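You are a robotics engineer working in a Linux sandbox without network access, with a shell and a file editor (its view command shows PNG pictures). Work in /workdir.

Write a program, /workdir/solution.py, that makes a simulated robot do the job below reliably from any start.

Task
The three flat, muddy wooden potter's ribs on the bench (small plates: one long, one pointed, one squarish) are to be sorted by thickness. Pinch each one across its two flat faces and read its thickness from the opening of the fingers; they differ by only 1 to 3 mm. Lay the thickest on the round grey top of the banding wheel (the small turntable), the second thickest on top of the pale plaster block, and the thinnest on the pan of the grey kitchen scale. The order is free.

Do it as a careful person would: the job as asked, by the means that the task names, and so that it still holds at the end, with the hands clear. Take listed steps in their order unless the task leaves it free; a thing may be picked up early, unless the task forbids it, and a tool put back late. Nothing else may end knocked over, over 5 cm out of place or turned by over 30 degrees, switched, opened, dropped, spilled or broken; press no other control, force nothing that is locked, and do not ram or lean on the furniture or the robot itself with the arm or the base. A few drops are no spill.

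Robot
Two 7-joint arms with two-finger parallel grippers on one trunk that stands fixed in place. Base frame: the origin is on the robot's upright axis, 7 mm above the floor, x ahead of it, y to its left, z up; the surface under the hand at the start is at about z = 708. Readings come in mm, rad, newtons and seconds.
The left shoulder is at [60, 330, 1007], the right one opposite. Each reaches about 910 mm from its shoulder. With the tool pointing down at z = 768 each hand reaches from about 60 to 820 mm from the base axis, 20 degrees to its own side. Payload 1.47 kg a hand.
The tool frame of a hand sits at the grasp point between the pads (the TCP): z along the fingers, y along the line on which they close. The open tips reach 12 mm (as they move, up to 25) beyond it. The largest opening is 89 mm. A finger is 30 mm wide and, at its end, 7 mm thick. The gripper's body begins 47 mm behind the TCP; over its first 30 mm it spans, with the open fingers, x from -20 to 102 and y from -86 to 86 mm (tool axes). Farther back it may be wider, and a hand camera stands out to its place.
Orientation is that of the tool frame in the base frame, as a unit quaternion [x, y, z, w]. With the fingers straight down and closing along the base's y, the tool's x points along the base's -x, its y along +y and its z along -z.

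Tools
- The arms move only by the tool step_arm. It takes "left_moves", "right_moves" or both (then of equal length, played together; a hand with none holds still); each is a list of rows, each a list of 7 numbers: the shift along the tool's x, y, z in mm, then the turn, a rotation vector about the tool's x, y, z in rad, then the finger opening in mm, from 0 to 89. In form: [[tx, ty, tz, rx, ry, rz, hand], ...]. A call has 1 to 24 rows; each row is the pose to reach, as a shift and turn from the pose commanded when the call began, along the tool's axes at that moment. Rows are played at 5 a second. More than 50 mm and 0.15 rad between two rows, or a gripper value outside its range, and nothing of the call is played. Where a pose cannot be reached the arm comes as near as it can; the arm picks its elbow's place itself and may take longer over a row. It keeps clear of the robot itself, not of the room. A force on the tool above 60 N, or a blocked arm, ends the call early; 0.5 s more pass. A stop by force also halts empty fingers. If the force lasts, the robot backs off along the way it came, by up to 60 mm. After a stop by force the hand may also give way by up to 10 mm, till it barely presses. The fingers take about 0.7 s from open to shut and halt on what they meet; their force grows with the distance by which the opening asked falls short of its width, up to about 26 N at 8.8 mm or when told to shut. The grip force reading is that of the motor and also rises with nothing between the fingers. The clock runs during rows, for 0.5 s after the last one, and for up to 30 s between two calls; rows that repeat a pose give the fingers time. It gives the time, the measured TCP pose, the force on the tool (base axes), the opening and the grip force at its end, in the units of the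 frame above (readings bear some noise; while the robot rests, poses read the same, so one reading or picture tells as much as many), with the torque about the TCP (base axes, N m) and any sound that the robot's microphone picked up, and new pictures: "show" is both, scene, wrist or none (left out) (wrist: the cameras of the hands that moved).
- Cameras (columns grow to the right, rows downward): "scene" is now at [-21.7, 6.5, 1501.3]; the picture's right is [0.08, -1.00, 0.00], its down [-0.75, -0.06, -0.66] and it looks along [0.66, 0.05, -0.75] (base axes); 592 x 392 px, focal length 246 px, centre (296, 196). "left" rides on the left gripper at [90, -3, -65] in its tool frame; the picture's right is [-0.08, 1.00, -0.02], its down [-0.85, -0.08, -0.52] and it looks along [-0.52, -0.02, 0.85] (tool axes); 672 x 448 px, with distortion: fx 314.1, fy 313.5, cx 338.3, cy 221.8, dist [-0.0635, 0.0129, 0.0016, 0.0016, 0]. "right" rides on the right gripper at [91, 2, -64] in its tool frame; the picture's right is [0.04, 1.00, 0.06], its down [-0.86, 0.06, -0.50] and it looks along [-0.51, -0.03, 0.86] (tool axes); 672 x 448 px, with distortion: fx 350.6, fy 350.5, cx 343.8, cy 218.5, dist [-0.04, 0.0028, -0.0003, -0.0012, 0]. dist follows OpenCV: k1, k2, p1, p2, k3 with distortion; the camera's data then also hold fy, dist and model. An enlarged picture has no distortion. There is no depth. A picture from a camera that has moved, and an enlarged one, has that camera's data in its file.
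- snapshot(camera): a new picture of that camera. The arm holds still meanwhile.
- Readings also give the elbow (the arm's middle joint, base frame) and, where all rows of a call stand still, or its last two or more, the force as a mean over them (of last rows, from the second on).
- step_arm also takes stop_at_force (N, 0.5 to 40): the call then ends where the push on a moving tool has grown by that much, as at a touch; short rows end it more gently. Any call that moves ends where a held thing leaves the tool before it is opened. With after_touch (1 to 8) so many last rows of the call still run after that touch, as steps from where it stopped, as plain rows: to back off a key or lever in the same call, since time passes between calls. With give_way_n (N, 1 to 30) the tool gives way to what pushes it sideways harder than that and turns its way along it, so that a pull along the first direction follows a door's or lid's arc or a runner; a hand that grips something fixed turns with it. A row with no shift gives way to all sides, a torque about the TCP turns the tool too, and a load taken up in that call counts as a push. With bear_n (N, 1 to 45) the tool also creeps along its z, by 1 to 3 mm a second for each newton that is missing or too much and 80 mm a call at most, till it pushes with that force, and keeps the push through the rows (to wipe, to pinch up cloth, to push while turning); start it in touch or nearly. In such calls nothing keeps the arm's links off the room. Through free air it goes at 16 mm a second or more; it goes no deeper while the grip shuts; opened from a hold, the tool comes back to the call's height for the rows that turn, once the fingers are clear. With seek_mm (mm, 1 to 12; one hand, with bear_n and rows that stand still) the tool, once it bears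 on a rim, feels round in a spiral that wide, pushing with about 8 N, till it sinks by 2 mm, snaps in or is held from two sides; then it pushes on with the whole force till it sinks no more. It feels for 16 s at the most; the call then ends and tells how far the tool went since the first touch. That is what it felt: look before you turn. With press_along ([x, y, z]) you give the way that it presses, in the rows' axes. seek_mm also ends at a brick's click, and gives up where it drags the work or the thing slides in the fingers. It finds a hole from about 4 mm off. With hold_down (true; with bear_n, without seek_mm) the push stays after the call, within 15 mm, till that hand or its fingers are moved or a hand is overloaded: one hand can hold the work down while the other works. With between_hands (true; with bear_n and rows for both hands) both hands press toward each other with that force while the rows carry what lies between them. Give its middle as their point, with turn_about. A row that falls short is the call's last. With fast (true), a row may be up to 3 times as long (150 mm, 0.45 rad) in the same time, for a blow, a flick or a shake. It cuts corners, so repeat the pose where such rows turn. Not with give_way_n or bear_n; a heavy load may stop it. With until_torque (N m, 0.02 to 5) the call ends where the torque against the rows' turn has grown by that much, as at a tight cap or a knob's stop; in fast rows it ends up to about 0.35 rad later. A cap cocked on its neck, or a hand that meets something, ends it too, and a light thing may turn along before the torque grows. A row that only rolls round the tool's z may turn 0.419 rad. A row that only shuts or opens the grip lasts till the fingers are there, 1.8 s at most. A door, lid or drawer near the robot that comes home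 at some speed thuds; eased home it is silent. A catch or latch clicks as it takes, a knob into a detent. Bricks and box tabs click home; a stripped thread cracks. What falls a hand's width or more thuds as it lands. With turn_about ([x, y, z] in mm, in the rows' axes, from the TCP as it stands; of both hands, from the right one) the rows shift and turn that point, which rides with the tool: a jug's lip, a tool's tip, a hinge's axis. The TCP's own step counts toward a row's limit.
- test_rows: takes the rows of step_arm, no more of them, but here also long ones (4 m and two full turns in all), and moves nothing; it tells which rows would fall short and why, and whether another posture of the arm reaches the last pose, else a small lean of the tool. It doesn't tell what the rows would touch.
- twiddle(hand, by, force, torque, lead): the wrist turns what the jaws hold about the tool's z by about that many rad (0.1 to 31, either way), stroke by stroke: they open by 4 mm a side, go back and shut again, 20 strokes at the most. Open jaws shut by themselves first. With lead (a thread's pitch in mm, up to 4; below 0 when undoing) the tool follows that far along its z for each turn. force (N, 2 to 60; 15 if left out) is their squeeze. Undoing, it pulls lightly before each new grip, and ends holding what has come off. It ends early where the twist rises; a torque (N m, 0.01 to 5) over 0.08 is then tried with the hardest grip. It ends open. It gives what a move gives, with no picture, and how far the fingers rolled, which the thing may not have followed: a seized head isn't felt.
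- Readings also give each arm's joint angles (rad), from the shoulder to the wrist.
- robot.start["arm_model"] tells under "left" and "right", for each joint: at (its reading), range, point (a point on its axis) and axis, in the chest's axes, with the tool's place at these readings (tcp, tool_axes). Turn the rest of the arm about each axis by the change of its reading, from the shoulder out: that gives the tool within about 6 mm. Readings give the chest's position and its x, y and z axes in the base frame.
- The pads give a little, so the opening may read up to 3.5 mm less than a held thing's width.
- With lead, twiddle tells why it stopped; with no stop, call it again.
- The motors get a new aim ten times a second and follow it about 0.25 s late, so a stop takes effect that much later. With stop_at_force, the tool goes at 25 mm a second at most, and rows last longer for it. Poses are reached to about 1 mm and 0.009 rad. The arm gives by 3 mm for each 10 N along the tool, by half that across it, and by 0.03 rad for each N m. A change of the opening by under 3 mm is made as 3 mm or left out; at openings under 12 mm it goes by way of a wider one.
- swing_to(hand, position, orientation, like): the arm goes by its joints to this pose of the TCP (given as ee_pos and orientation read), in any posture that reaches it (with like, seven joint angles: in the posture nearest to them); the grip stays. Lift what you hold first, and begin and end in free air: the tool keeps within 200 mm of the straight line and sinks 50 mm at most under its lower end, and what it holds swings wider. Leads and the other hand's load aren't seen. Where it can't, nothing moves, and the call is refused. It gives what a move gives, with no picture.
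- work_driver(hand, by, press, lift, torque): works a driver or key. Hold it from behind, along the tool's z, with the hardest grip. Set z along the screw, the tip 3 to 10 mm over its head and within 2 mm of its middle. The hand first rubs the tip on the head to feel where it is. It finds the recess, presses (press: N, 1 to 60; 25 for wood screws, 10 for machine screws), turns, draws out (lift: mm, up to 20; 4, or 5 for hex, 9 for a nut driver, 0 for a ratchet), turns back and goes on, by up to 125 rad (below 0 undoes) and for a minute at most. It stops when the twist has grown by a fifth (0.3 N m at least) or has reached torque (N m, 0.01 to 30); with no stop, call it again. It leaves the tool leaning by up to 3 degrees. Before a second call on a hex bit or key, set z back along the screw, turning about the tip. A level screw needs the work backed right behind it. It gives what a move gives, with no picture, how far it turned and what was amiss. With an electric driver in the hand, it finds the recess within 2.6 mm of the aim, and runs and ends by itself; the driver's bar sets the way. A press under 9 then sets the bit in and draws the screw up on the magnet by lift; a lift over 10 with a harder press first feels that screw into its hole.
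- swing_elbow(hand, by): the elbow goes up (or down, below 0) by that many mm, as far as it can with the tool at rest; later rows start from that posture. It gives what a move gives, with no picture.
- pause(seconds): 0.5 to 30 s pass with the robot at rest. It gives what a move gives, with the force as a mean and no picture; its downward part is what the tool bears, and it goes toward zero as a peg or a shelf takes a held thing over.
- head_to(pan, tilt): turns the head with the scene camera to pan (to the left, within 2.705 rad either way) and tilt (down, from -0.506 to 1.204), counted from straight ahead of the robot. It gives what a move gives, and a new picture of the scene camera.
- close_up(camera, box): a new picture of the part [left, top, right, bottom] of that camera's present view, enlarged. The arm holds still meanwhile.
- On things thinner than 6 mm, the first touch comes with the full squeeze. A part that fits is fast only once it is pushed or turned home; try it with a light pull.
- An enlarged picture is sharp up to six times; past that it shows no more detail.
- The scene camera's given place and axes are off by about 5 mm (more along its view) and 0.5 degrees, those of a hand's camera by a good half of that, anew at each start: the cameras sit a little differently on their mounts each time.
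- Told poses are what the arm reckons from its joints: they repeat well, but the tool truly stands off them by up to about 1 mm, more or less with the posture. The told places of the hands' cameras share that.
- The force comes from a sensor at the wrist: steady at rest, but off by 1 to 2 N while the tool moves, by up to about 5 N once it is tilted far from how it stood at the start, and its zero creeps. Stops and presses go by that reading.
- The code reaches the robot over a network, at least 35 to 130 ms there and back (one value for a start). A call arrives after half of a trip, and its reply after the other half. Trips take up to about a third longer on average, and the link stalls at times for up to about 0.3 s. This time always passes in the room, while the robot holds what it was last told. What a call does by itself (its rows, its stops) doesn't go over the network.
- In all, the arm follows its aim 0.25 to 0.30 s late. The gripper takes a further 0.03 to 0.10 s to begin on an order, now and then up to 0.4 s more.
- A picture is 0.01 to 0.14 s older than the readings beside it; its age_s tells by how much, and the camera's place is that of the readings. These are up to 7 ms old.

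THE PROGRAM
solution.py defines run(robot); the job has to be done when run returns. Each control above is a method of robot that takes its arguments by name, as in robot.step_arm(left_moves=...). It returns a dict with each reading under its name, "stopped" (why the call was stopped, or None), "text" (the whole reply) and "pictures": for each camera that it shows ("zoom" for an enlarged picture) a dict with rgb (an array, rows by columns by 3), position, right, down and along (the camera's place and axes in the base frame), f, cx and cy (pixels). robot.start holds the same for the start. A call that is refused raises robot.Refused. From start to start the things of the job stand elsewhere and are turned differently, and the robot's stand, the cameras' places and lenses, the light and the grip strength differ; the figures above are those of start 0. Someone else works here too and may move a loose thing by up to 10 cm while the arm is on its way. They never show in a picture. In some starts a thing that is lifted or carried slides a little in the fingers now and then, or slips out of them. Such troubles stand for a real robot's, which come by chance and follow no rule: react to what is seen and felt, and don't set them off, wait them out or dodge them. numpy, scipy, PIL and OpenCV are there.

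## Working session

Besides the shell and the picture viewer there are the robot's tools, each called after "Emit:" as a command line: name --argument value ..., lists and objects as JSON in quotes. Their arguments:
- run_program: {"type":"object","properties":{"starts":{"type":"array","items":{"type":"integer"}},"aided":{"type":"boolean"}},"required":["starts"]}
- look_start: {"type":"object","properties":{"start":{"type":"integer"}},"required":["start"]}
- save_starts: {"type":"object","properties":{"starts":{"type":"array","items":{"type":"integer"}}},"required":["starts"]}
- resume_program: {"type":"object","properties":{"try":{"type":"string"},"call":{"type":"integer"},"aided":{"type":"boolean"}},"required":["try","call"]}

Start 0 reads:
t: 0.0
left_ee_pos: [469.9, 348.4, 1023.8]
left_orientation: [-0.001, 1.0, -0.001, 0.0]
left_force: [0.0, 0.0, 0.0]
left_moment: [0.0, 0.0, 0.0]
left_opening: 88.8
left_grip_force: 0.1
left_joint angles: [-1.272, -0.503, 1.016, 2.096, 0.435, 1.351, 2.723]
left_elbow: [68.1, 205.0, 1277.2]
right_ee_pos: [384.8, -71.5, 1071.0]
right_orientation: [0.0, 1.0, 0.001, 0.0]
right_force: [0.0, 0.0, 0.0]
right_moment: [0.0, 0.0, 0.0]
right_opening: 88.8
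right_grip_force: 0.0
right_joint angles: [0.738, -0.22, -0.059, 1.974, -0.012, 1.384, -2.459]
right_elbow: [52.9, -341.1, 1304.0]
chest position: [0.0, -0.1, 1007.1]
chest axes: [[1.0, 0.0004, 0.0], [-0.0004, 1.0, 0.0], [0.0, 0.0, 1.0]]
head pan, tilt: [0.08, 0.848]
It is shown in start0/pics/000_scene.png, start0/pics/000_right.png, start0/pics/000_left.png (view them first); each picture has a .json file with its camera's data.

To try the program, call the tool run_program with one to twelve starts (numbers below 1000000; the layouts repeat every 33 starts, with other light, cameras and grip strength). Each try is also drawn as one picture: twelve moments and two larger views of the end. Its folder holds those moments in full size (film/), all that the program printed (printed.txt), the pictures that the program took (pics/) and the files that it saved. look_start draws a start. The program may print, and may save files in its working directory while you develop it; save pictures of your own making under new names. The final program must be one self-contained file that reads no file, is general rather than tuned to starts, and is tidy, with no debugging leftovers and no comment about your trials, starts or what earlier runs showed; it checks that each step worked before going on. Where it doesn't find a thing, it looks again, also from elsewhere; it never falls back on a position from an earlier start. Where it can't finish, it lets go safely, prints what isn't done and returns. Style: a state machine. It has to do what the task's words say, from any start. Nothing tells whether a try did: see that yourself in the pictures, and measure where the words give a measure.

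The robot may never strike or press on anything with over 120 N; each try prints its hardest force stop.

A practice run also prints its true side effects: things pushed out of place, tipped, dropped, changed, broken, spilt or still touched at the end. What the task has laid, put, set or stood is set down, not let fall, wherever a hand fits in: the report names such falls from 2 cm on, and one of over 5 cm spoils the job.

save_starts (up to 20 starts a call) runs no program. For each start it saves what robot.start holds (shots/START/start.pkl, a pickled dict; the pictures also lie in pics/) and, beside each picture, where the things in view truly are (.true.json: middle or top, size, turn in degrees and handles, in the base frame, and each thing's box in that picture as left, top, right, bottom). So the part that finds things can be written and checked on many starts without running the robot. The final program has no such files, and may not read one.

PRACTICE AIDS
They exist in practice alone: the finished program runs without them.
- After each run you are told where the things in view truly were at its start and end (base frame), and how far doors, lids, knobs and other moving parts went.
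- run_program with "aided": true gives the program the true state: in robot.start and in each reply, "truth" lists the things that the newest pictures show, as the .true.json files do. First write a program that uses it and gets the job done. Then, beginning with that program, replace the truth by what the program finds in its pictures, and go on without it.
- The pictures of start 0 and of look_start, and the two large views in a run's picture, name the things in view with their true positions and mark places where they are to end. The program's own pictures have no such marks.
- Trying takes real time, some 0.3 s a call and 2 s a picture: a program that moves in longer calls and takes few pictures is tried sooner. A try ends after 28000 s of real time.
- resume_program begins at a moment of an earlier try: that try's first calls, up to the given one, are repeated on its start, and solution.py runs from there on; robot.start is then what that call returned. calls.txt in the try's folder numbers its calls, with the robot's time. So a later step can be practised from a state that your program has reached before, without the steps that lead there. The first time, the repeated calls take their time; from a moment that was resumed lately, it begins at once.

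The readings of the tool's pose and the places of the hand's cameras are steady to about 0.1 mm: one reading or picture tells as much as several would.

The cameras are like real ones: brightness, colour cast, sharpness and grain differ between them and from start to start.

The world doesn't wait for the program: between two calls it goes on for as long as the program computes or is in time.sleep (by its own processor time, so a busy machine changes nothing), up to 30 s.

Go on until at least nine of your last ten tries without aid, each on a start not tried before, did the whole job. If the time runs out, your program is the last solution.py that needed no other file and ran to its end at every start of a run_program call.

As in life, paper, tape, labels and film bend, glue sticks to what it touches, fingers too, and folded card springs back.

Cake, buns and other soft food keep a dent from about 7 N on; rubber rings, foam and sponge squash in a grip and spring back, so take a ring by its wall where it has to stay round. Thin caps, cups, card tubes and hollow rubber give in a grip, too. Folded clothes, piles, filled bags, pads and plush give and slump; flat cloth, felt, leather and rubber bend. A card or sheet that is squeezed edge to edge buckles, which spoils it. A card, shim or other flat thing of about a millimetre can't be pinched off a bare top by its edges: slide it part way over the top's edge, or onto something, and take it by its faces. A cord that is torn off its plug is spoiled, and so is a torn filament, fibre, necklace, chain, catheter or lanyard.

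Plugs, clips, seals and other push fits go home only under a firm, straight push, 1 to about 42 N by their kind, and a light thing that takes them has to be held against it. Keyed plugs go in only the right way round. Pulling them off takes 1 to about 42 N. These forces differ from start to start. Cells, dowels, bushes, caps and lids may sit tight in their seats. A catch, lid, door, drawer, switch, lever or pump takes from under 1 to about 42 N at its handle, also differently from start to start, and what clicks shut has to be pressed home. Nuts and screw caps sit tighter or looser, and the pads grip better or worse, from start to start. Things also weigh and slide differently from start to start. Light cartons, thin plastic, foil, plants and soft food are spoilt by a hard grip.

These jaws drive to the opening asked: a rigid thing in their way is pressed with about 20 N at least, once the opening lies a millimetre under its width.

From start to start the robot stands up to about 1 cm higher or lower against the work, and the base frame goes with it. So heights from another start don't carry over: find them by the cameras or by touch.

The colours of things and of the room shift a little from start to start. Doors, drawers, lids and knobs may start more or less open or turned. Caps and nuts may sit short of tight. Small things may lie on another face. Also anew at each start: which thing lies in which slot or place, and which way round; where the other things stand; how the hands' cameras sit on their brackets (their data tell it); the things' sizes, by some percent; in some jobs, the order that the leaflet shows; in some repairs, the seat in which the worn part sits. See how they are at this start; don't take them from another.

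```bash
cd /workdir; ls -laR . | head -50; cat start0/pics/*.json; nproc; free -g; python3 -c "import cv2, scipy, numpy; print(cv2.__version__, scipy.__version__, numpy.__version__)"; pip list 2>/dev/null
```

```text
.:
total 16
drwxr-xr-x  4 agent agent 4096 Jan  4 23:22 .
drwxr-xr-x 22 root  root  4096 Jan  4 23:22 ..
drwxr-xr-x  2 agent agent 4096 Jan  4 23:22 pics
drwxr-xr-x  3 agent agent 4096 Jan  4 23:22 start0

./pics:
total 8
drwxr-xr-x 2 agent agent 4096 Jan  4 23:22 .
drwxr-xr-x 4 agent agent 4096 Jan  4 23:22 ..

./start0:
total 12
drwxr-xr-x 3 agent agent 4096 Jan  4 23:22 .
drwxr-xr-x 4 agent agent 4096 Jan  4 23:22 ..
drwxr-xr-x 2 agent agent 4096 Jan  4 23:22 pics

./start0/pics:
total 1176
drwxr-xr-x 2 agent agent   4096 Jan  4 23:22 .
drwxr-xr-x 3 agent agent   4096 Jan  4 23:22 ..
-rw-r--r-- 1 agent agent    274 Jan  1  1970 000_left.json
-rw-r--r-- 1 agent agent 395739 Jan  1  1970 000_left.png
-rw-r--r-- 1 agent agent    275 Jan  1  1970 000_right.json
-rw-r--r-- 1 agent agent 392679 Jan  1  1970 000_right.png
-rw-r--r-- 1 agent agent    194 Jan  1  1970 000_scene.json
-rw-r--r-- 1 agent agent 391017 Jan  1  1970 000_scene.png
{"position": [380.4, 344.9, 1089.9], "right": [0.082, 0.9964, 0.0221], "down": [0.8488, -0.0813, 0.5223], "along": [0.5222, -0.0241, -0.8524], "f": 314.1, "cx": 338.3, "cy": 221.8, "fy": 313.5, "dist": [-0.0635, 0.0129, 0.0016, 0.0016, 0], "model": "radial", "age_s": 0.019}{"position": [293.8, -67.9, 1135.6], "right": [-0.0404, 0.9976, -0.0568], "down": [0.8628, 0.0635, 0.5016], "along": [0.504, -0.0288, -0.8632], "f": 350.6, "cx": 343.8, "cy": 218.5, "fy": 350.5, "dist": [-0.04, 0.0028, -0.0003, -0.0012, 0], "model": "radial", "age_s": 0.033}{"position": [-21.7, 6.5, 1501.3], "right": [0.0808, -0.9967, 0.0], "down": [-0.7482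, -0.0607, -0.6607], "along": [0.6586, 0.0534, -0.7506], "f": 246.5, "cx": 296.0, "cy": 196.0, "age_s": 0.042}2
               total        used        free      shared  buff/cache   available
Mem:               3           0           3           0           0           3
Swap:              0           0           0
4.12.0 1.16.1 2.3.5
```

View /workdir/start0/pics/000_scene.png

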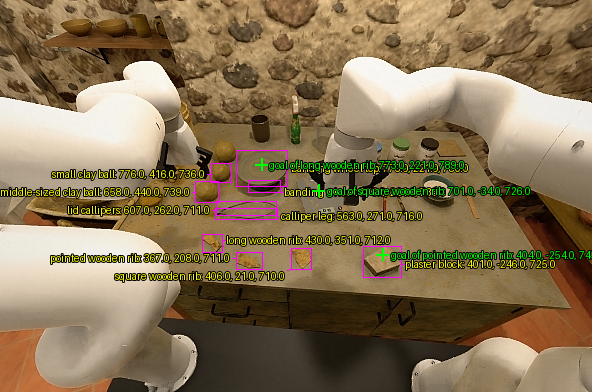

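View /workdir/start0/pics/000_right.png

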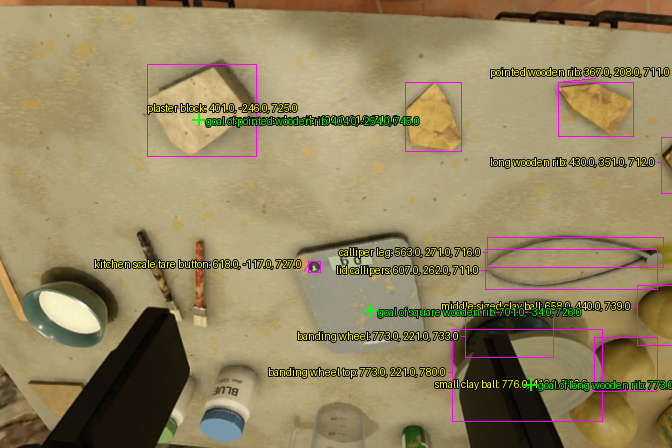

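View /workdir/start0/pics/000_left.png

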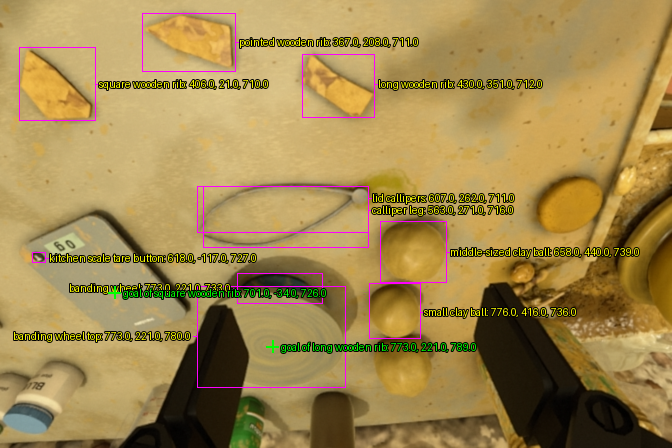

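Emit:
save_starts --starts '[0,1,2,3,4,5,6,7,8,9,10,11,12,13,14,15,16,17,18,19]'

```text
shots/0: start.pkl, pics/000_scene.true.json, pics/000_right.true.json, pics/000_left.true.json
shots/1: start.pkl, pics/000_scene.true.json, pics/000_right.true.json, pics/000_left.true.json
shots/2: start.pkl, pics/000_scene.true.json, pics/000_right.true.json, pics/000_left.true.json
shots/3: start.pkl, pics/000_scene.true.json, pics/000_right.true.json, pics/000_left.true.json
shots/4: start.pkl, pics/000_scene.true.json, pics/000_right.true.json, pics/000_left.true.json
shots/5: start.pkl, pics/000_scene.true.json, pics/000_right.true.json, pics/000_left.true.json
shots/6: start.pkl, pics/000_scene.true.json, pics/000_right.true.json, pics/000_left.true.json
shots/7: start.pkl, pics/000_scene.true.json, pics/000_right.true.json, pics/000_left.true.json
shots/8: start.pkl, pics/000_scene.true.json, pics/000_right.true.json, pics/000_left.true.json
shots/9: start.pkl, pics/000_scene.true.json, pics/000_right.true.json, pics/000_left.true.json
shots/10: start.pkl, pics/000_scene.true.json, pics/000_right.true.json, pics/000_left.true.json
shots/11: start.pkl, pics/000_scene.true.json, pics/000_right.true.json, pics/000_left.true.json
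shots/12: start.pkl, pics/000_scene.true.json, pics/000_right.true.json, pics/000_left.true.json
shots/13: start.pkl, pics/000_scene.true.json, pics/000_right.true.json, pics/000_left.true.json
shots/14: start.pkl, pics/000_scene.true.json, pics/000_right.true.json, pics/000_left.true.json
shots/15: start.pkl, pics/000_scene.true.json, pics/000_right.true.json, pics/000_left.true.json
shots/16: start.pkl, pics/000_scene.true.json, pics/000_right.true.json, pics/000_left.true.json
shots/17: start.pkl, pics/000_scene.true.json, pics/000_right.true.json, pics/000_left.true.json
shots/18: start.pkl, pics/000_scene.true.json, pics/000_right.true.json, pics/000_left.true.json
shots/19: start.pkl, pics/000_scene.true.json, pics/000_right.true.json, pics/000_left.true.json
```

```bash
cd /workdir; ls shots/0 shots/0/pics; cat shots/0/pics/000_scene.true.json; echo; python3 -c "
import pickle
d=pickle.load(open('shots/0/start.pkl','rb'))
for k,v in d.items():
    if k=='pictures':
        for c,p in v.items(): print(c,{a:(b if a!='rgb' else (b.shape,b.dtype)) for a,b in p.items()})
    else: print(k,':',v)
"
```

```text
shots/0:
pics
start.pkl

shots/0/pics:
000_left.json
000_left.png
000_left.true.json
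000_right.json
000_right.png
000_right.true.json
000_scene.json
000_scene.png
000_scene.true.json
{"time_s": 0.0, "things": [{"name": "long wooden rib", "centre": [430.0, 351.0, 712.0], "size": [85.0, 55.0, 8.0], "yaw": -147.0, "tilt": 0, "foot_top_z": [708.0, 716.0], "box": [202, 234, 222, 252]}, {"name": "banding wheel", "top": [773.0, 221.0, 789.0], "size": [150.0, 150.0], "yaw": -73.0}, {"name": "pointed wooden rib", "centre": [367.0, 208.0, 711.0], "size": [64.0, 85.0, 6.0], "yaw": 128.0, "tilt": 0, "foot_top_z": [708.0, 714.0], "box": [236, 252, 262, 269]}, {"name": "plaster block", "centre": [401.0, -246.0, 725.0], "size": [94.0, 113.0, 34.0], "yaw": -170.0, "tilt": 0, "foot_top_z": [708.0, 742.0], "box": [363, 246, 401, 277]}, {"name": "square wooden rib", "centre": [406.0, 21.0, 710.0], "size": [81.0, 63.0, 5.0], "yaw": 43.0, "tilt": 0, "foot_top_z": [708.0, 713.0], "box": [291, 248, 311, 269]}, {"name": "kitchen scale pan", "top": [701.0, -34.0, 726.0], "size": [146.0, 140.0], "yaw": -73.0}, {"name": "calliper leg", "centre": [563.0, 271.0, 716.0], "moves": "turns", "axis": [0.0, 0.0, -1.0], "pivot": [569.0, 370.0, 707.0], "now": 0.0, "shut_open": [0.0, 70.0], "box": [215, 208, 277, 219]}, {"name": "lid callipers", "centre": [607.0, 262.0, 711.0], "size": [248.0, 59.0, 6.0], "yaw": -80.0, "tilt": 0, "foot_top_z": [707.0, 714.0], "box": [216, 201, 276, 215]}, {"name": "middle-sized clay ball", "centre": [658.0, 440.0, 739.0], "corners": [[687.0, 407.0, 721.0], [684.0, 471.0, 744.0], [624.0, 471.0, 743.0], [640.0, 400.0, 713.0]], "top_z": 779.0, "box": [195, 181, 218, 202]}, {"name": "banding wheel top", "centre": [773.0, 221.0, 780.0], "handles": [[669.0, 190.0, 782.0]], "moves": "turns", "axis": [0.0, 0.0, 1.0], "pivot": [773.0, 221.0, 767.0], "now": -0.0, "shut_open":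 [0.0, 360.0], "box": [236, 150, 287, 186]}, {"name": "kitchen scale tare button", "centre": [618.0, -117.0, 727.0], "handles": [[618.0, -117.0, 728.0]], "moves": "slides", "axis": [0.0, 0.0, -1.0], "now": -0.0, "shut_open": [0.0, 2.0]}, {"name": "small clay ball", "centre": [776.0, 416.0, 736.0], "corners": [[812.0, 398.0, 731.0], [785.0, 455.0, 730.0], [740.0, 434.0, 730.0], [767.0, 376.0, 730.0]], "top_z": 774.0, "box": [211, 163, 231, 182]}, {"name": "banding wheel", "centre": [773.0, 221.0, 733.0], "size": [150.0, 150.0, 50.0], "yaw": -73.0, "tilt": 0, "foot_top_z": [708.0, 758.0], "box": [248, 180, 280, 192]}]}
stopped : None
text : t: 0.0
left_ee_pos: [469.9, 348.4, 1023.8]
left_orientation: [-0.001, 1.0, -0.001, 0.0]
left_force: [0.0, 0.0, 0.0]
left_moment: [0.0, 0.0, 0.0]
left_opening: 88.8
left_grip_force: 0.1
left_joint angles: [-1.272, -0.503, 1.016, 2.096, 0.435, 1.351, 2.723]
left_elbow: [68.1, 205.0, 1277.2]
right_ee_pos: [384.8, -71.5, 1071.0]
right_orientation: [0.0, 1.0, 0.001, 0.0]
right_force: [0.0, 0.0, 0.0]
right_moment: [0.0, 0.0, 0.0]
right_opening: 88.8
right_grip_force: 0.0
right_joint angles: [0.738, -0.22, -0.059, 1.974, -0.012, 1.384, -2.459]
right_elbow: [52.9, -341.1, 1304.0]
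chest position: [0.0, -0.1, 1007.1]
chest axes: [[1.0, 0.0004, 0.0], [-0.0004, 1.0, 0.0], [0.0, 0.0, 1.0]]
head pan, tilt: [0.08, 0.848]
t : 0.0
left_ee_pos : [469.9, 348.4, 1023.8]
left_orientation : [-0.001, 1.0, -0.001, 0.0]
left_force : [0.0, 0.0, 0.0]
left_moment : [0.0, 0.0, 0.0]
left_opening : 88.8
left_grip_force : 0.1
left_joint angles : [-1.272, -0.503, 1.016, 2.096, 0.435, 1.351, 2.723]
left_elbow : [68.1, 205.0, 1277.2]
right_ee_pos : [384.8, -71.5, 1071.0]
right_orientation : [0.0, 1.0, 0.001, 0.0]
right_force : [0.0, 0.0, 0.0]
right_moment : [0.0, 0.0, 0.0]
right_opening : 88.8
right_grip_force : 0.0
right_joint angles : [0.738, -0.22, -0.059, 1.974, -0.012, 1.384, -2.459]
right_elbow : [52.9, -341.1, 1304.0]
chest position : [0.0, -0.1, 1007.1]
chest axes : [[1.0, 0.0004, 0.0], [-0.0004, 1.0, 0.0], [0.0, 0.0, 1.0]]
head pan, tilt : [0.08, 0.848]
scene {'position': array([ -21.7,    6.5, 1501.3]), 'right': array([ 0.0808, -0.9967,  0.    ]), 'down': array([-0.7482, -0.0607, -0.6607]), 'along': array([ 0.6586,  0.0534, -0.7506]), 'f': 246.5, 'cx': 296.0, 'cy': 196.0, 'age_s': 0.042, 'rgb': ((392, 592, 3), dtype('uint8'))}
right {'position': array([ 293.8,  -67.9, 1135.6]), 'right': array([-0.0404,  0.9976, -0.0568]), 'down': array([0.8628, 0.0635, 0.5016]), 'along': array([ 0.504 , -0.0288, -0.8632]), 'f': 350.6, 'cx': 343.8, 'cy': 218.5, 'fy': 350.5, 'dist': array([-0.04  ,  0.0028, -0.0003, -0.0012,  0.    ]), 'model': 'radial', 'age_s': 0.033, 'rgb': ((448, 672, 3), dtype('uint8'))}
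left {'position': array([ 380.4,  344.9, 1089.9]), 'right': array([0.082 , 0.9964, 0.0221]), 'down': array([ 0.8488, -0.0813,  0.5223]), 'along': array([ 0.5222, -0.0241, -0.8524]), 'f': 314.1, 'cx': 338.3, 'cy': 221.8, 'fy': 313.5, 'dist': array([-0.0635,  0.0129,  0.0016,  0.0016,  0.    ]), 'model': 'radial', 'age_s': 0.019, 'rgb': ((448, 672, 3), dtype('uint8'))}
arm_model : {'left': {'at': [-1.27269, -0.50335, 1.01526, 2.09544, 0.43476, 1.35141, 2.72271], 'range': [[-3.05433, 3.05433], [-2.02458, 2.05949], [-3.05433, 3.05433], [-0.05236, 3.15905], [-3.05433, 3.05433], [-1.65806, 3.10669], [-3.05433, 3.05433]], 'point': [[60.0, 330.0, 0.0], [60.0, 330.0, 0.0], [18.5, 194.9, 256.7], [68.2, 205.0, 270.0], [400.8, 317.5, 263.8], [400.8, 317.5, 263.8], [470.2, 348.3, 166.7]], 'axis': [[0.0, 0.0, -1.0], [-0.9559, 0.2938, 0.0], [0.1417, 0.4611, -0.876], [-0.2855, 0.8664, 0.4098], [-0.8914, -0.3971, 0.2186], [-0.4072, 0.9133, -0.0013], [0.0004, 0.0015, 1.0]], 'slides': [False, False, False, False, False, False, False], 'tcp': [470.1, 348.1, 16.9], 'tool_axes': [[-1.0, -0.0006, 0.0004], [-0.0006, 1.0, -0.0015], [-0.0004, -0.0015, -1.0]]}, 'right': {'at': [0.7388, -0.21921, -0.05934, 1.97449, -0.01239, 1.38474, -2.45847], 'range': [[-3.05433, 3.05433], [-2.02458, 2.05949], [-3.05433, 3.05433], [-0.05236, 3.15905], [-3.05433, 3.05433], [-1.65806, 3.10669], [-3.05433, 3.05433]], 'point': [[60.0, -330.0, 0.0], [60.0, -330.0, 0.0], [12.9, -372.9, 286.0], [52.8, -340.8, 297.4], [325.6, -120.0, 310.6], [325.6, -120.0, 310.6], [384.6, -71.9, 213.7]], 'axis': [[0.0, 0.0, 1.0], [-0.6734, 0.7393, 0.0], [-0.1607, -0.1464, 0.9761], [-0.6294, 0.7769, 0.0129], [0.7623, 0.6206, -0.1838], [-0.6313, 0.7756, 0.0007], [0.0005, 0.0013, -1.0]], 'slides': [False, False, False, False, False, False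, False], 'tcp': [384.7, -71.7, 63.9], 'tool_axes': [[-1.0, -0.0001, -0.0005], [-0.0001, 1.0, 0.0013], [0.0005, 0.0013, -1.0]]}}
```

Emit:
save_starts --starts '[20,21,22,23,24,25,26,27,28,29,30,31,32]'

```text
shots/20: start.pkl, pics/000_scene.true.json, pics/000_right.true.json, pics/000_left.true.json
shots/21: start.pkl, pics/000_scene.true.json, pics/000_right.true.json, pics/000_left.true.json
shots/22: start.pkl, pics/000_scene.true.json, pics/000_right.true.json, pics/000_left.true.json
shots/23: start.pkl, pics/000_scene.true.json, pics/000_right.true.json, pics/000_left.true.json
shots/24: start.pkl, pics/000_scene.true.json, pics/000_right.true.json, pics/000_left.true.json
shots/25: start.pkl, pics/000_scene.true.json, pics/000_right.true.json, pics/000_left.true.json
shots/26: start.pkl, pics/000_scene.true.json, pics/000_right.true.json, pics/000_left.true.json
shots/27: start.pkl, pics/000_scene.true.json, pics/000_right.true.json, pics/000_left.true.json
shots/28: start.pkl, pics/000_scene.true.json, pics/000_right.true.json, pics/000_left.true.json
shots/29: start.pkl, pics/000_scene.true.json, pics/000_right.true.json, pics/000_left.true.json
shots/30: start.pkl, pics/000_scene.true.json, pics/000_right.true.json, pics/000_left.true.json
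shots/31: start.pkl, pics/000_scene.true.json, pics/000_right.true.json, pics/000_left.true.json
shots/32: start.pkl, pics/000_scene.true.json, pics/000_right.true.json, pics/000_left.true.json
```

```bash
cd /workdir; mkdir -p dev; cat > dev/tab.py <<'E'
import json,glob,pickle,sys
for s in range(33):
    T={}
    for c in ['scene','left','right']:
        for t in json.load(open(f'shots/{s}/pics/000_{c}.true.json'))['things']:
            T[t['name']+('_top' if 'top' in t else '')]=t
    d=pickle.load(open(f'shots/{s}/start.pkl','rb'))
    print(s,d['left_ee_pos'],d['right_ee_pos'],d['head pan, tilt'])
    for n,t in sorted(T.items()):
        if 'rib' in n or 'plaster' in n or n.endswith('_top'):
            print('   ',n,t.get('centre',t.get('top')),t.get('size'),t.get('yaw'),t.get('tilt'),t.get('foot_top_z'))
E
python3 dev/tab.py
python3 -c "
from PIL import Image
for k in range(3):
    W=Image.new('RGB',(592*3,392*4))
    for i in range(12):
        s=k*12+i
        if s<33: W.paste(Image.open(f'shots/{s}/pics/000_scene.png'),(592*(i%3),392*(i//3)))
    W.save(f'dev/sc{k}.png')
"
```

```text
0 [469.9, 348.4, 1023.8] [384.8, -71.5, 1071.0] [0.08, 0.848]
    banding wheel_top [773.0, 221.0, 789.0] [150.0, 150.0] -73.0 None None
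    kitchen scale pan_top [701.0, -34.0, 726.0] [146.0, 140.0] -73.0 None None
    long wooden rib [430.0, 351.0, 712.0] [85.0, 55.0, 8.0] -147.0 0 [708.0, 716.0]
    plaster block [401.0, -246.0, 725.0] [94.0, 113.0, 34.0] -170.0 0 [708.0, 742.0]
    pointed wooden rib [367.0, 208.0, 711.0] [64.0, 85.0, 6.0] 128.0 0 [708.0, 714.0]
    square wooden rib [406.0, 21.0, 710.0] [81.0, 63.0, 5.0] 43.0 0 [708.0, 713.0]
1 [497.6, 87.1, 1065.0] [579.0, -303.9, 1010.9] [-0.243, 0.995]
    banding wheel_top [753.0, 81.0, 805.0] [150.0, 150.0] -105.0 None None
    kitchen scale pan_top [659.0, -280.0, 742.0] [146.0, 140.0] -85.0 None None
    long wooden rib [429.0, 199.0, 728.0] [85.0, 55.0, 8.0] 88.0 0 [724.0, 732.0]
    plaster block [403.0, -361.0, 741.0] [94.0, 113.0, 34.0] -76.0 0 [724.0, 758.0]
    pointed wooden rib [428.0, 47.0, 727.0] [64.0, 85.0, 6.0] 171.0 0 [724.0, 730.0]
    square wooden rib [305.0, -119.0, 727.0] [81.0, 63.0, 5.0] 135.0 0 [724.0, 729.0]
2 [428.2, 175.7, 1010.3] [478.9, -289.5, 1016.6] [-0.335, 0.883]
    banding wheel_top [793.0, 128.0, 800.0] [150.0, 150.0] -91.0 None None
    kitchen scale pan_top [692.0, -206.0, 737.0] [146.0, 140.0] -98.0 None None
    long wooden rib [491.0, 250.0, 723.0] [85.0, 55.0, 8.0] 125.0 0 [719.0, 727.0]
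    plaster block [381.0, -402.0, 736.0] [94.0, 113.0, 34.0] -76.0 0 [719.0, 753.0]
    pointed wooden rib [427.0, 39.0, 722.0] [64.0, 85.0, 6.0] -6.0 0 [719.0, 725.0]
    square wooden rib [342.0, -115.0, 722.0] [81.0, 63.0, 5.0] -64.0 0 [719.0, 724.0]
3 [465.1, 391.4, 1010.4] [453.8, -92.0, 1009.1] [-0.007, 1.037]
    banding wheel_top [709.0, 190.0, 787.0] [150.0, 150.0] -91.0 None None
    kitchen scale pan_top [653.0, -15.0, 724.0] [146.0, 140.0] -67.0 None None
    long wooden rib [413.0, 395.0, 710.0] [85.0, 55.0, 8.0] -120.0 0 [706.0, 714.0]
    plaster block [630.0, -215.0, 723.0] [94.0, 113.0, 34.0] -59.0 0 [706.0, 741.0]
    pointed wooden rib [329.0, 245.0, 709.0] [64.0, 85.0, 6.0] 97.0 0 [706.0, 712.0]
    square wooden rib [300.0, 94.0, 709.0] [81.0, 63.0, 5.0] 12.0 0 [706.0, 711.0]
4 [378.1, 101.9, 1069.1] [483.7, -255.3, 998.2] [-0.29, 1.031]
    banding wheel_top [781.0, 107.0, 801.0] [150.0, 150.0] -105.0 None None
    kitchen scale pan_top [693.0, -219.0, 738.0] [146.0, 140.0] -85.0 None None
    long wooden rib [484.0, 74.0, 724.0] [85.0, 55.0, 8.0] -12.0 0 [720.0, 728.0]
    plaster block [332.0, -356.0, 737.0] [94.0, 113.0, 34.0] -55.0 0 [720.0, 754.0]
    pointed wooden rib [330.0, 64.0, 723.0] [64.0, 85.0, 6.0] -75.0 0 [720.0, 726.0]
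    square wooden rib [342.0, -80.0, 723.0] [81.0, 63.0, 5.0] 119.0 0 [720.0, 725.0]
5 [442.5, 216.1, 1050.8] [471.6, -251.8, 992.3] [-0.168, 0.983]
    banding wheel_top [772.0, 176.0, 797.0] [150.0, 150.0] -94.0 None None
    kitchen scale pan_top [699.0, -196.0, 734.0] [146.0, 140.0] -73.0 None None
    long wooden rib [495.0, 199.0, 720.0] [85.0, 55.0, 8.0] -4.0 0 [716.0, 724.0]
    plaster block [499.0, -258.0, 733.0] [94.0, 113.0, 34.0] -8.0 0 [716.0, 750.0]
    pointed wooden rib [408.0, 54.0, 719.0] [64.0, 85.0, 6.0] 82.0 0 [716.0, 722.0]
    square wooden rib [392.0, -134.0, 718.0] [81.0, 63.0, 5.0] 27.0 0 [716.0, 721.0]
6 [439.3, 147.4, 1052.1] [534.9, -241.7, 975.7] [0.112, 0.824]
    banding wheel_top [810.0, 100.0, 786.0] [150.0, 150.0] -106.0 None None
    kitchen scale pan_top [727.0, -102.0, 723.0] [146.0, 140.0] -100.0 None None
    long wooden rib [524.0, 243.0, 709.0] [85.0, 55.0, 8.0] 93.0 0 [705.0, 713.0]
    plaster block [444.0, -374.0, 722.0] [94.0, 113.0, 34.0] -148.0 0 [705.0, 740.0]
    pointed wooden rib [447.0, 83.0, 708.0] [64.0, 85.0, 6.0] -110.0 0 [705.0, 711.0]
    square wooden rib [410.0, -179.0, 708.0] [81.0, 63.0, 5.0] -114.0 0 [705.0, 710.0]
7 [431.6, 297.0, 1002.9] [387.8, -48.7, 1075.0] [0.281, 0.948]
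    banding wheel_top [752.0, 231.0, 798.0] [150.0, 150.0] -107.0 None None
    kitchen scale pan_top [681.0, 12.0, 736.0] [146.0, 140.0] -96.0 None None
    long wooden rib [378.0, 411.0, 722.0] [85.0, 55.0, 8.0] 111.0 0 [718.0, 726.0]
    plaster block [581.0, -184.0, 735.0] [94.0, 113.0, 34.0] -108.0 0 [718.0, 752.0]
    pointed wooden rib [375.0, 254.0, 721.0] [64.0, 85.0, 6.0] 119.0 0 [718.0, 724.0]
    square wooden rib [371.0, 85.0, 720.0] [81.0, 63.0, 5.0] 16.0 0 [718.0, 723.0]
8 [435.4, 370.8, 1050.2] [388.9, -44.8, 1048.4] [0.239, 0.888]
    banding wheel_top [729.0, 232.0, 788.0] [150.0, 150.0] -72.0 None None
    kitchen scale pan_top [678.0, -21.0, 725.0] [146.0, 140.0] -71.0 None None
    long wooden rib [400.0, 446.0, 711.0] [85.0, 55.0, 8.0] 46.0 0 [707.0, 715.0]
    plaster block [445.0, -238.0, 724.0] [94.0, 113.0, 34.0] 37.0 0 [707.0, 741.0]
    pointed wooden rib [353.0, 244.0, 710.0] [64.0, 85.0, 6.0] -98.0 0 [707.0, 713.0]
    square wooden rib [328.0, 86.0, 709.0] [81.0, 63.0, 5.0] 129.0 0 [707.0, 712.0]
9 [577.3, 241.6, 977.2] [428.1, -176.7, 1055.1] [-0.044, 1.031]
    banding wheel_top [740.0, 245.0, 787.0] [150.0, 150.0] -104.0 None None
    kitchen scale pan_top [716.0, -109.0, 724.0] [146.0, 140.0] -82.0 None None
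    long wooden rib [438.0, 256.0, 710.0] [85.0, 55.0, 8.0] -163.0 0 [706.0, 714.0]
    plaster block [421.0, -341.0, 723.0] [94.0, 113.0, 34.0] -92.0 0 [706.0, 740.0]
    pointed wooden rib [319.0, 81.0, 709.0] [64.0, 85.0, 6.0] 144.0 0 [706.0, 712.0]
    square wooden rib [371.0, -40.0, 708.0] [81.0, 63.0, 5.0] 2.0 0 [706.0, 711.0]
10 [455.6, 190.3, 1009.8] [459.2, -240.5, 994.6] [0.23, 0.927]
    banding wheel_top [742.0, 142.0, 790.0] [150.0, 150.0] -92.0 None None
    kitchen scale pan_top [673.0, -229.0, 727.0] [146.0, 140.0] -87.0 None None
    long wooden rib [479.0, 107.0, 713.0] [85.0, 55.0, 8.0] -119.0 0 [709.0, 717.0]
    plaster block [313.0, -192.0, 726.0] [94.0, 113.0, 34.0] -26.0 0 [709.0, 744.0]
    pointed wooden rib [383.0, 11.0, 712.0] [64.0, 85.0, 6.0] -95.0 0 [709.0, 715.0]
    square wooden rib [299.0, -57.0, 712.0] [81.0, 63.0, 5.0] -66.0 0 [709.0, 714.0]
11 [452.7, 95.3, 1050.5] [495.3, -356.2, 1040.5] [-0.449, 0.897]
    banding wheel_top [747.0, 118.0, 794.0] [150.0, 150.0] -93.0 None None
    kitchen scale pan_top [674.0, -267.0, 731.0] [146.0, 140.0] -106.0 None None
    long wooden rib [477.0, 198.0, 717.0] [85.0, 55.0, 8.0] -114.0 0 [713.0, 721.0]
    plaster block [325.0, -353.0, 730.0] [94.0, 113.0, 34.0] 81.0 0 [713.0, 747.0]
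    pointed wooden rib [337.0, 71.0, 716.0] [64.0, 85.0, 6.0] -172.0 0 [713.0, 719.0]
    square wooden rib [338.0, -167.0, 716.0] [81.0, 63.0, 5.0] 66.0 0 [713.0, 718.0]
12 [439.7, 144.0, 1016.0] [401.6, -229.8, 1041.0] [0.204, 1.049]
    banding wheel_top [735.0, 121.0, 804.0] [150.0, 150.0] -112.0 None None
    kitchen scale pan_top [642.0, -195.0, 741.0] [146.0, 140.0] -84.0 None None
    long wooden rib [384.0, 154.0, 727.0] [85.0, 55.0, 8.0] 10.0 0 [723.0, 731.0]
    plaster block [297.0, -252.0, 740.0] [94.0, 113.0, 34.0] -169.0 0 [723.0, 757.0]
    pointed wooden rib [399.0, 19.0, 726.0] [64.0, 85.0, 6.0] 58.0 0 [723.0, 729.0]
    square wooden rib [438.0, -115.0, 725.0] [81.0, 63.0, 5.0] 56.0 0 [723.0, 728.0]
13 [425.7, 181.0, 1028.5] [450.1, -242.4, 975.2] [-0.225, 0.946]
    banding wheel_top [777.0, 186.0, 787.0] [150.0, 150.0] -96.0 None None
    kitchen scale pan_top [721.0, -151.0, 724.0] [146.0, 140.0] -65.0 None None
    long wooden rib [472.0, 206.0, 710.0] [85.0, 55.0, 8.0] 65.0 0 [706.0, 714.0]
    plaster block [392.0, -366.0, 723.0] [94.0, 113.0, 34.0] 102.0 0 [706.0, 741.0]
    pointed wooden rib [334.0, 73.0, 709.0] [64.0, 85.0, 6.0] 102.0 0 [706.0, 712.0]
    square wooden rib [456.0, -21.0, 709.0] [81.0, 63.0, 5.0] 62.0 0 [706.0, 711.0]
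14 [455.2, 86.2, 979.3] [413.1, -208.6, 1046.4] [-0.417, 0.908]
    banding wheel_top [791.0, 119.0, 798.0] [150.0, 150.0] -84.0 None None
    kitchen scale pan_top [693.0, -221.0, 735.0] [146.0, 140.0] -87.0 None None
    long wooden rib [523.0, 213.0, 721.0] [85.0, 55.0, 8.0] 51.0 0 [717.0, 725.0]
    plaster block [404.0, -402.0, 734.0] [94.0, 113.0, 34.0] -128.0 0 [717.0, 751.0]
    pointed wooden rib [401.0, 64.0, 720.0] [64.0, 85.0, 6.0] -71.0 0 [717.0, 723.0]
    square wooden rib [507.0, -153.0, 720.0] [81.0, 63.0, 5.0] -81.0 0 [717.0, 722.0]
15 [444.8, 296.2, 1035.8] [438.2, -149.1, 1045.4] [0.028, 0.883]
    banding wheel_top [801.0, 175.0, 788.0] [150.0, 150.0] -84.0 None None
    kitchen scale pan_top [750.0, -62.0, 725.0] [146.0, 140.0] -85.0 None None
    long wooden rib [442.0, 308.0, 711.0] [85.0, 55.0, 8.0] 3.0 0 [707.0, 715.0]
    plaster block [456.0, -246.0, 724.0] [94.0, 113.0, 34.0] -50.0 0 [707.0, 741.0]
    pointed wooden rib [351.0, 210.0, 710.0] [64.0, 85.0, 6.0] -71.0 0 [707.0, 713.0]
    square wooden rib [526.0, 63.0, 710.0] [81.0, 63.0, 5.0] 116.0 0 [707.0, 712.0]
16 [400.0, 232.3, 1072.8] [437.9, -148.8, 999.2] [0.136, 0.822]
    banding wheel_top [806.0, 142.0, 794.0] [150.0, 150.0] -78.0 None None
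    kitchen scale pan_top [714.0, -95.0, 732.0] [146.0, 140.0] -80.0 None None
    long wooden rib [509.0, 237.0, 718.0] [85.0, 55.0, 8.0] -132.0 0 [714.0, 722.0]
    plaster block [449.0, -228.0, 731.0] [94.0, 113.0, 34.0] -87.0 0 [714.0, 748.0]
    pointed wooden rib [384.0, 182.0, 717.0] [64.0, 85.0, 6.0] 29.0 0 [714.0, 720.0]
    square wooden rib [481.0, 48.0, 716.0] [81.0, 63.0, 5.0] -34.0 0 [714.0, 719.0]
17 [380.3, 93.8, 1067.6] [421.2, -191.5, 1030.8] [-0.089, 0.922]
    banding wheel_top [738.0, 130.0, 797.0] [150.0, 150.0] -110.0 None None
    kitchen scale pan_top [627.0, -207.0, 734.0] [146.0, 140.0] -90.0 None None
    long wooden rib [432.0, 115.0, 720.0] [85.0, 55.0, 8.0] -130.0 0 [716.0, 724.0]
    plaster block [425.0, -409.0, 733.0] [94.0, 113.0, 34.0] -159.0 0 [716.0, 750.0]
    pointed wooden rib [312.0, 57.0, 719.0] [64.0, 85.0, 6.0] -28.0 0 [716.0, 722.0]
    square wooden rib [368.0, -43.0, 718.0] [81.0, 63.0, 5.0] 154.0 0 [716.0, 721.0]
18 [454.1, 89.7, 1003.4] [464.2, -328.6, 1057.4] [-0.405, 0.942]
    banding wheel_top [804.0, 94.0, 792.0] [150.0, 150.0] -77.0 None None
    kitchen scale pan_top [719.0, -267.0, 729.0] [146.0, 140.0] -99.0 None None
    long wooden rib [460.0, 189.0, 715.0] [85.0, 55.0, 8.0] -137.0 0 [711.0, 719.0]
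    plaster block [431.0, -358.0, 728.0] [94.0, 113.0, 34.0] 99.0 0 [711.0, 745.0]
    pointed wooden rib [388.0, 39.0, 714.0] [64.0, 85.0, 6.0] -148.0 0 [711.0, 717.0]
    square wooden rib [386.0, -97.0, 714.0] [81.0, 63.0, 5.0] 11.0 0 [711.0, 716.0]
19 [436.6, 152.3, 1000.2] [431.2, -168.2, 1007.8] [-0.267, 1.131]
    banding wheel_top [749.0, 216.0, 789.0] [150.0, 150.0] -72.0 None None
    kitchen scale pan_top [725.0, -117.0, 726.0] [146.0, 140.0] -66.0 None None
    long wooden rib [418.0, 177.0, 712.0] [85.0, 55.0, 8.0] -136.0 0 [708.0, 716.0]
    plaster block [358.0, -349.0, 725.0] [94.0, 113.0, 34.0] -33.0 0 [708.0, 742.0]
    pointed wooden rib [326.0, 143.0, 711.0] [64.0, 85.0, 6.0] 73.0 0 [708.0, 714.0]
    square wooden rib [449.0, -44.0, 711.0] [81.0, 63.0, 5.0] 171.0 0 [708.0, 713.0]
20 [417.7, 199.0, 1067.7] [424.4, -182.4, 1059.9] [0.283, 0.855]
    banding wheel_top [828.0, 87.0, 799.0] [150.0, 150.0] -79.0 None None
    kitchen scale pan_top [737.0, -109.0, 736.0] [146.0, 140.0] -87.0 None None
    long wooden rib [572.0, 290.0, 722.0] [85.0, 55.0, 8.0] 128.0 0 [718.0, 726.0]
    plaster block [521.0, -205.0, 735.0] [94.0, 113.0, 34.0] -168.0 0 [718.0, 752.0]
    pointed wooden rib [451.0, 186.0, 721.0] [64.0, 85.0, 6.0] 137.0 0 [718.0, 724.0]
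    square wooden rib [384.0, -9.0, 721.0] [81.0, 63.0, 5.0] 132.0 0 [718.0, 723.0]
21 [467.2, 258.6, 987.1] [380.9, -89.1, 1067.2] [0.19, 0.979]
    banding wheel_top [775.0, 177.0, 791.0] [150.0, 150.0] -72.0 None None
    kitchen scale pan_top [738.0, -162.0, 728.0] [146.0, 140.0] -76.0 None None
    long wooden rib [471.0, 313.0, 714.0] [85.0, 55.0, 8.0] 145.0 0 [710.0, 718.0]
    plaster block [520.0, -124.0, 727.0] [94.0, 113.0, 34.0] 21.0 0 [710.0, 744.0]
    pointed wooden rib [377.0, 98.0, 713.0] [64.0, 85.0, 6.0] 5.0 0 [710.0, 716.0]
    square wooden rib [403.0, -66.0, 713.0] [81.0, 63.0, 5.0] -1.0 0 [710.0, 715.0]
22 [450.1, 106.2, 1039.1] [457.3, -262.7, 1020.8] [0.024, 0.934]
    banding wheel_top [786.0, 110.0, 791.0] [150.0, 150.0] -101.0 None None
    kitchen scale pan_top [708.0, -258.0, 728.0] [146.0, 140.0] -90.0 None None
    long wooden rib [492.0, 234.0, 714.0] [85.0, 55.0, 8.0] 101.0 0 [710.0, 718.0]
    plaster block [402.0, -316.0, 727.0] [94.0, 113.0, 34.0] 61.0 0 [710.0, 744.0]
    pointed wooden rib [378.0, 28.0, 713.0] [64.0, 85.0, 6.0] 62.0 0 [710.0, 716.0]
    square wooden rib [490.0, -113.0, 713.0] [81.0, 63.0, 5.0] 137.0 0 [710.0, 715.0]
23 [420.2, 194.0, 1022.2] [434.2, -160.4, 1038.0] [-0.103, 1.028]
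    banding wheel_top [717.0, 136.0, 805.0] [150.0, 150.0] -99.0 None None
    kitchen scale pan_top [656.0, -97.0, 742.0] [146.0, 140.0] -85.0 None None
    long wooden rib [378.0, 251.0, 728.0] [85.0, 55.0, 8.0] -51.0 0 [724.0, 732.0]
    plaster block [404.0, -323.0, 741.0] [94.0, 113.0, 34.0] -8.0 0 [724.0, 758.0]
    pointed wooden rib [361.0, 140.0, 727.0] [64.0, 85.0, 6.0] 8.0 0 [724.0, 730.0]
    square wooden rib [316.0, 30.0, 727.0] [81.0, 63.0, 5.0] 172.0 0 [724.0, 729.0]
24 [426.5, 179.5, 1067.3] [443.5, -131.4, 989.4] [0.089, 0.866]
    banding wheel_top [746.0, 133.0, 790.0] [150.0, 150.0] -94.0 None None
    kitchen scale pan_top [664.0, -77.0, 727.0] [146.0, 140.0] -78.0 None None
    long wooden rib [399.0, 295.0, 713.0] [85.0, 55.0, 8.0] 116.0 0 [709.0, 717.0]
    plaster block [361.0, -162.0, 726.0] [94.0, 113.0, 34.0] 104.0 0 [709.0, 743.0]
    pointed wooden rib [370.0, 142.0, 712.0] [64.0, 85.0, 6.0] 76.0 0 [709.0, 715.0]
    square wooden rib [324.0, -68.0, 712.0] [81.0, 63.0, 5.0] 4.0 0 [709.0, 714.0]
25 [440.0, 143.0, 1045.0] [431.9, -313.9, 1064.3] [-0.133, 0.86]
    banding wheel_top [774.0, 149.0, 805.0] [150.0, 150.0] -93.0 None None
    kitchen scale pan_top [675.0, -202.0, 743.0] [146.0, 140.0] -70.0 None None
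    long wooden rib [439.0, 111.0, 729.0] [85.0, 55.0, 8.0] 169.0 0 [725.0, 733.0]
    plaster block [326.0, -350.0, 742.0] [94.0, 113.0, 34.0] 173.0 0 [725.0, 759.0]
    pointed wooden rib [325.0, -5.0, 728.0] [64.0, 85.0, 6.0] 112.0 0 [725.0, 731.0]
    square wooden rib [472.0, -97.0, 727.0] [81.0, 63.0, 5.0] -85.0 0 [725.0, 730.0]
26 [366.9, 136.5, 1083.5] [369.7, -129.9, 1084.0] [-0.026, 0.969]
    banding wheel_top [758.0, 262.0, 798.0] [150.0, 150.0] -84.0 None None
    kitchen scale pan_top [718.0, -60.0, 736.0] [146.0, 140.0] -81.0 None None
    long wooden rib [387.0, 239.0, 722.0] [85.0, 55.0, 8.0] -11.0 0 [718.0, 726.0]
    plaster block [421.0, -327.0, 735.0] [94.0, 113.0, 34.0] 19.0 0 [718.0, 752.0]
    pointed wooden rib [442.0, 119.0, 721.0] [64.0, 85.0, 6.0] -15.0 0 [718.0, 724.0]
    square wooden rib [386.0, -108.0, 720.0] [81.0, 63.0, 5.0] 42.0 0 [718.0, 723.0]
27 [443.9, 130.8, 987.4] [395.3, -240.7, 1042.5] [-0.178, 1.082]
    banding wheel_top [788.0, 77.0, 792.0] [150.0, 150.0] -102.0 None None
    kitchen scale pan_top [725.0, -120.0, 730.0] [146.0, 140.0] -79.0 None None
    long wooden rib [490.0, 222.0, 716.0] [85.0, 55.0, 8.0] 150.0 0 [712.0, 720.0]
    plaster block [391.0, -367.0, 729.0] [94.0, 113.0, 34.0] 160.0 0 [712.0, 746.0]
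    pointed wooden rib [363.0, 65.0, 715.0] [64.0, 85.0, 6.0] -25.0 0 [712.0, 718.0]
    square wooden rib [346.0, -45.0, 714.0] [81.0, 63.0, 5.0] -17.0 0 [712.0, 717.0]
28 [423.3, 325.8, 1065.0] [459.0, -59.8, 1035.9] [0.293, 0.88]
    banding wheel_top [777.0, 223.0, 805.0] [150.0, 150.0] -73.0 None None
    kitchen scale pan_top [730.0, -43.0, 742.0] [146.0, 140.0] -97.0 None None
    long wooden rib [491.0, 280.0, 728.0] [85.0, 55.0, 8.0] -179.0 0 [724.0, 732.0]
    plaster block [396.0, -162.0, 741.0] [94.0, 113.0, 34.0] 111.0 0 [724.0, 758.0]
    pointed wooden rib [369.0, 254.0, 727.0] [64.0, 85.0, 6.0] -92.0 0 [724.0, 730.0]
    square wooden rib [510.0, 188.0, 726.0] [81.0, 63.0, 5.0] -170.0 0 [724.0, 729.0]
29 [459.7, 272.8, 1036.1] [444.3, -130.1, 982.4] [-0.131, 1.107]
    banding wheel_top [746.0, 244.0, 788.0] [150.0, 150.0] -78.0 None None
    kitchen scale pan_top [677.0, 16.0, 725.0] [146.0, 140.0] -66.0 None None
    long wooden rib [487.0, 394.0, 711.0] [85.0, 55.0, 8.0] 109.0 0 [707.0, 715.0]
    plaster block [615.0, -190.0, 724.0] [94.0, 113.0, 34.0] -169.0 0 [707.0, 741.0]
    pointed wooden rib [435.0, 151.0, 710.0] [64.0, 85.0, 6.0] 0.0 0 [707.0, 713.0]
    square wooden rib [448.0, 52.0, 709.0] [81.0, 63.0, 5.0] -75.0 0 [707.0, 712.0]
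30 [358.0, 293.6, 1088.2] [461.8, -31.6, 981.4] [0.082, 0.843]
    banding wheel_top [804.0, 254.0, 798.0] [150.0, 150.0] -105.0 None None
    kitchen scale pan_top [743.0, 46.0, 735.0] [146.0, 140.0] -68.0 None None
    long wooden rib [529.0, 431.0, 721.0] [85.0, 55.0, 8.0] 75.0 0 [717.0, 725.0]
    plaster block [414.0, -76.0, 734.0] [94.0, 113.0, 34.0] -68.0 0 [717.0, 751.0]
    pointed wooden rib [361.0, 351.0, 720.0] [64.0, 85.0, 6.0] 170.0 0 [717.0, 723.0]
    square wooden rib [480.0, 188.0, 720.0] [81.0, 63.0, 5.0] -46.0 0 [717.0, 722.0]
31 [383.9, 77.2, 1064.5] [443.9, -296.7, 986.4] [0.002, 0.808]
    banding wheel_top [765.0, 145.0, 793.0] [150.0, 150.0] -102.0 None None
    kitchen scale pan_top [687.0, -223.0, 730.0] [146.0, 140.0] -83.0 None None
    long wooden rib [493.0, 94.0, 716.0] [85.0, 55.0, 8.0] -34.0 0 [712.0, 720.0]
    plaster block [437.0, -435.0, 729.0] [94.0, 113.0, 34.0] -57.0 0 [712.0, 746.0]
    pointed wooden rib [340.0, 41.0, 715.0] [64.0, 85.0, 6.0] -168.0 0 [712.0, 718.0]
    square wooden rib [356.0, -196.0, 715.0] [81.0, 63.0, 5.0] 16.0 0 [712.0, 717.0]
32 [439.8, 143.8, 988.7] [544.0, -323.2, 1015.3] [-0.272, 0.949]
    banding wheel_top [786.0, 138.0, 804.0] [150.0, 150.0] -79.0 None None
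    kitchen scale pan_top [703.0, -176.0, 742.0] [146.0, 140.0] -91.0 None None
    long wooden rib [534.0, 152.0, 728.0] [85.0, 55.0, 8.0] -31.0 0 [724.0, 732.0]
    plaster block [425.0, -353.0, 741.0] [94.0, 113.0, 34.0] -123.0 0 [724.0, 758.0]
    pointed wooden rib [365.0, 144.0, 727.0] [64.0, 85.0, 6.0] -79.0 0 [724.0, 730.0]
    square wooden rib [362.0, -48.0, 726.0] [81.0, 63.0, 5.0] 171.0 0 [724.0, 729.0]
```

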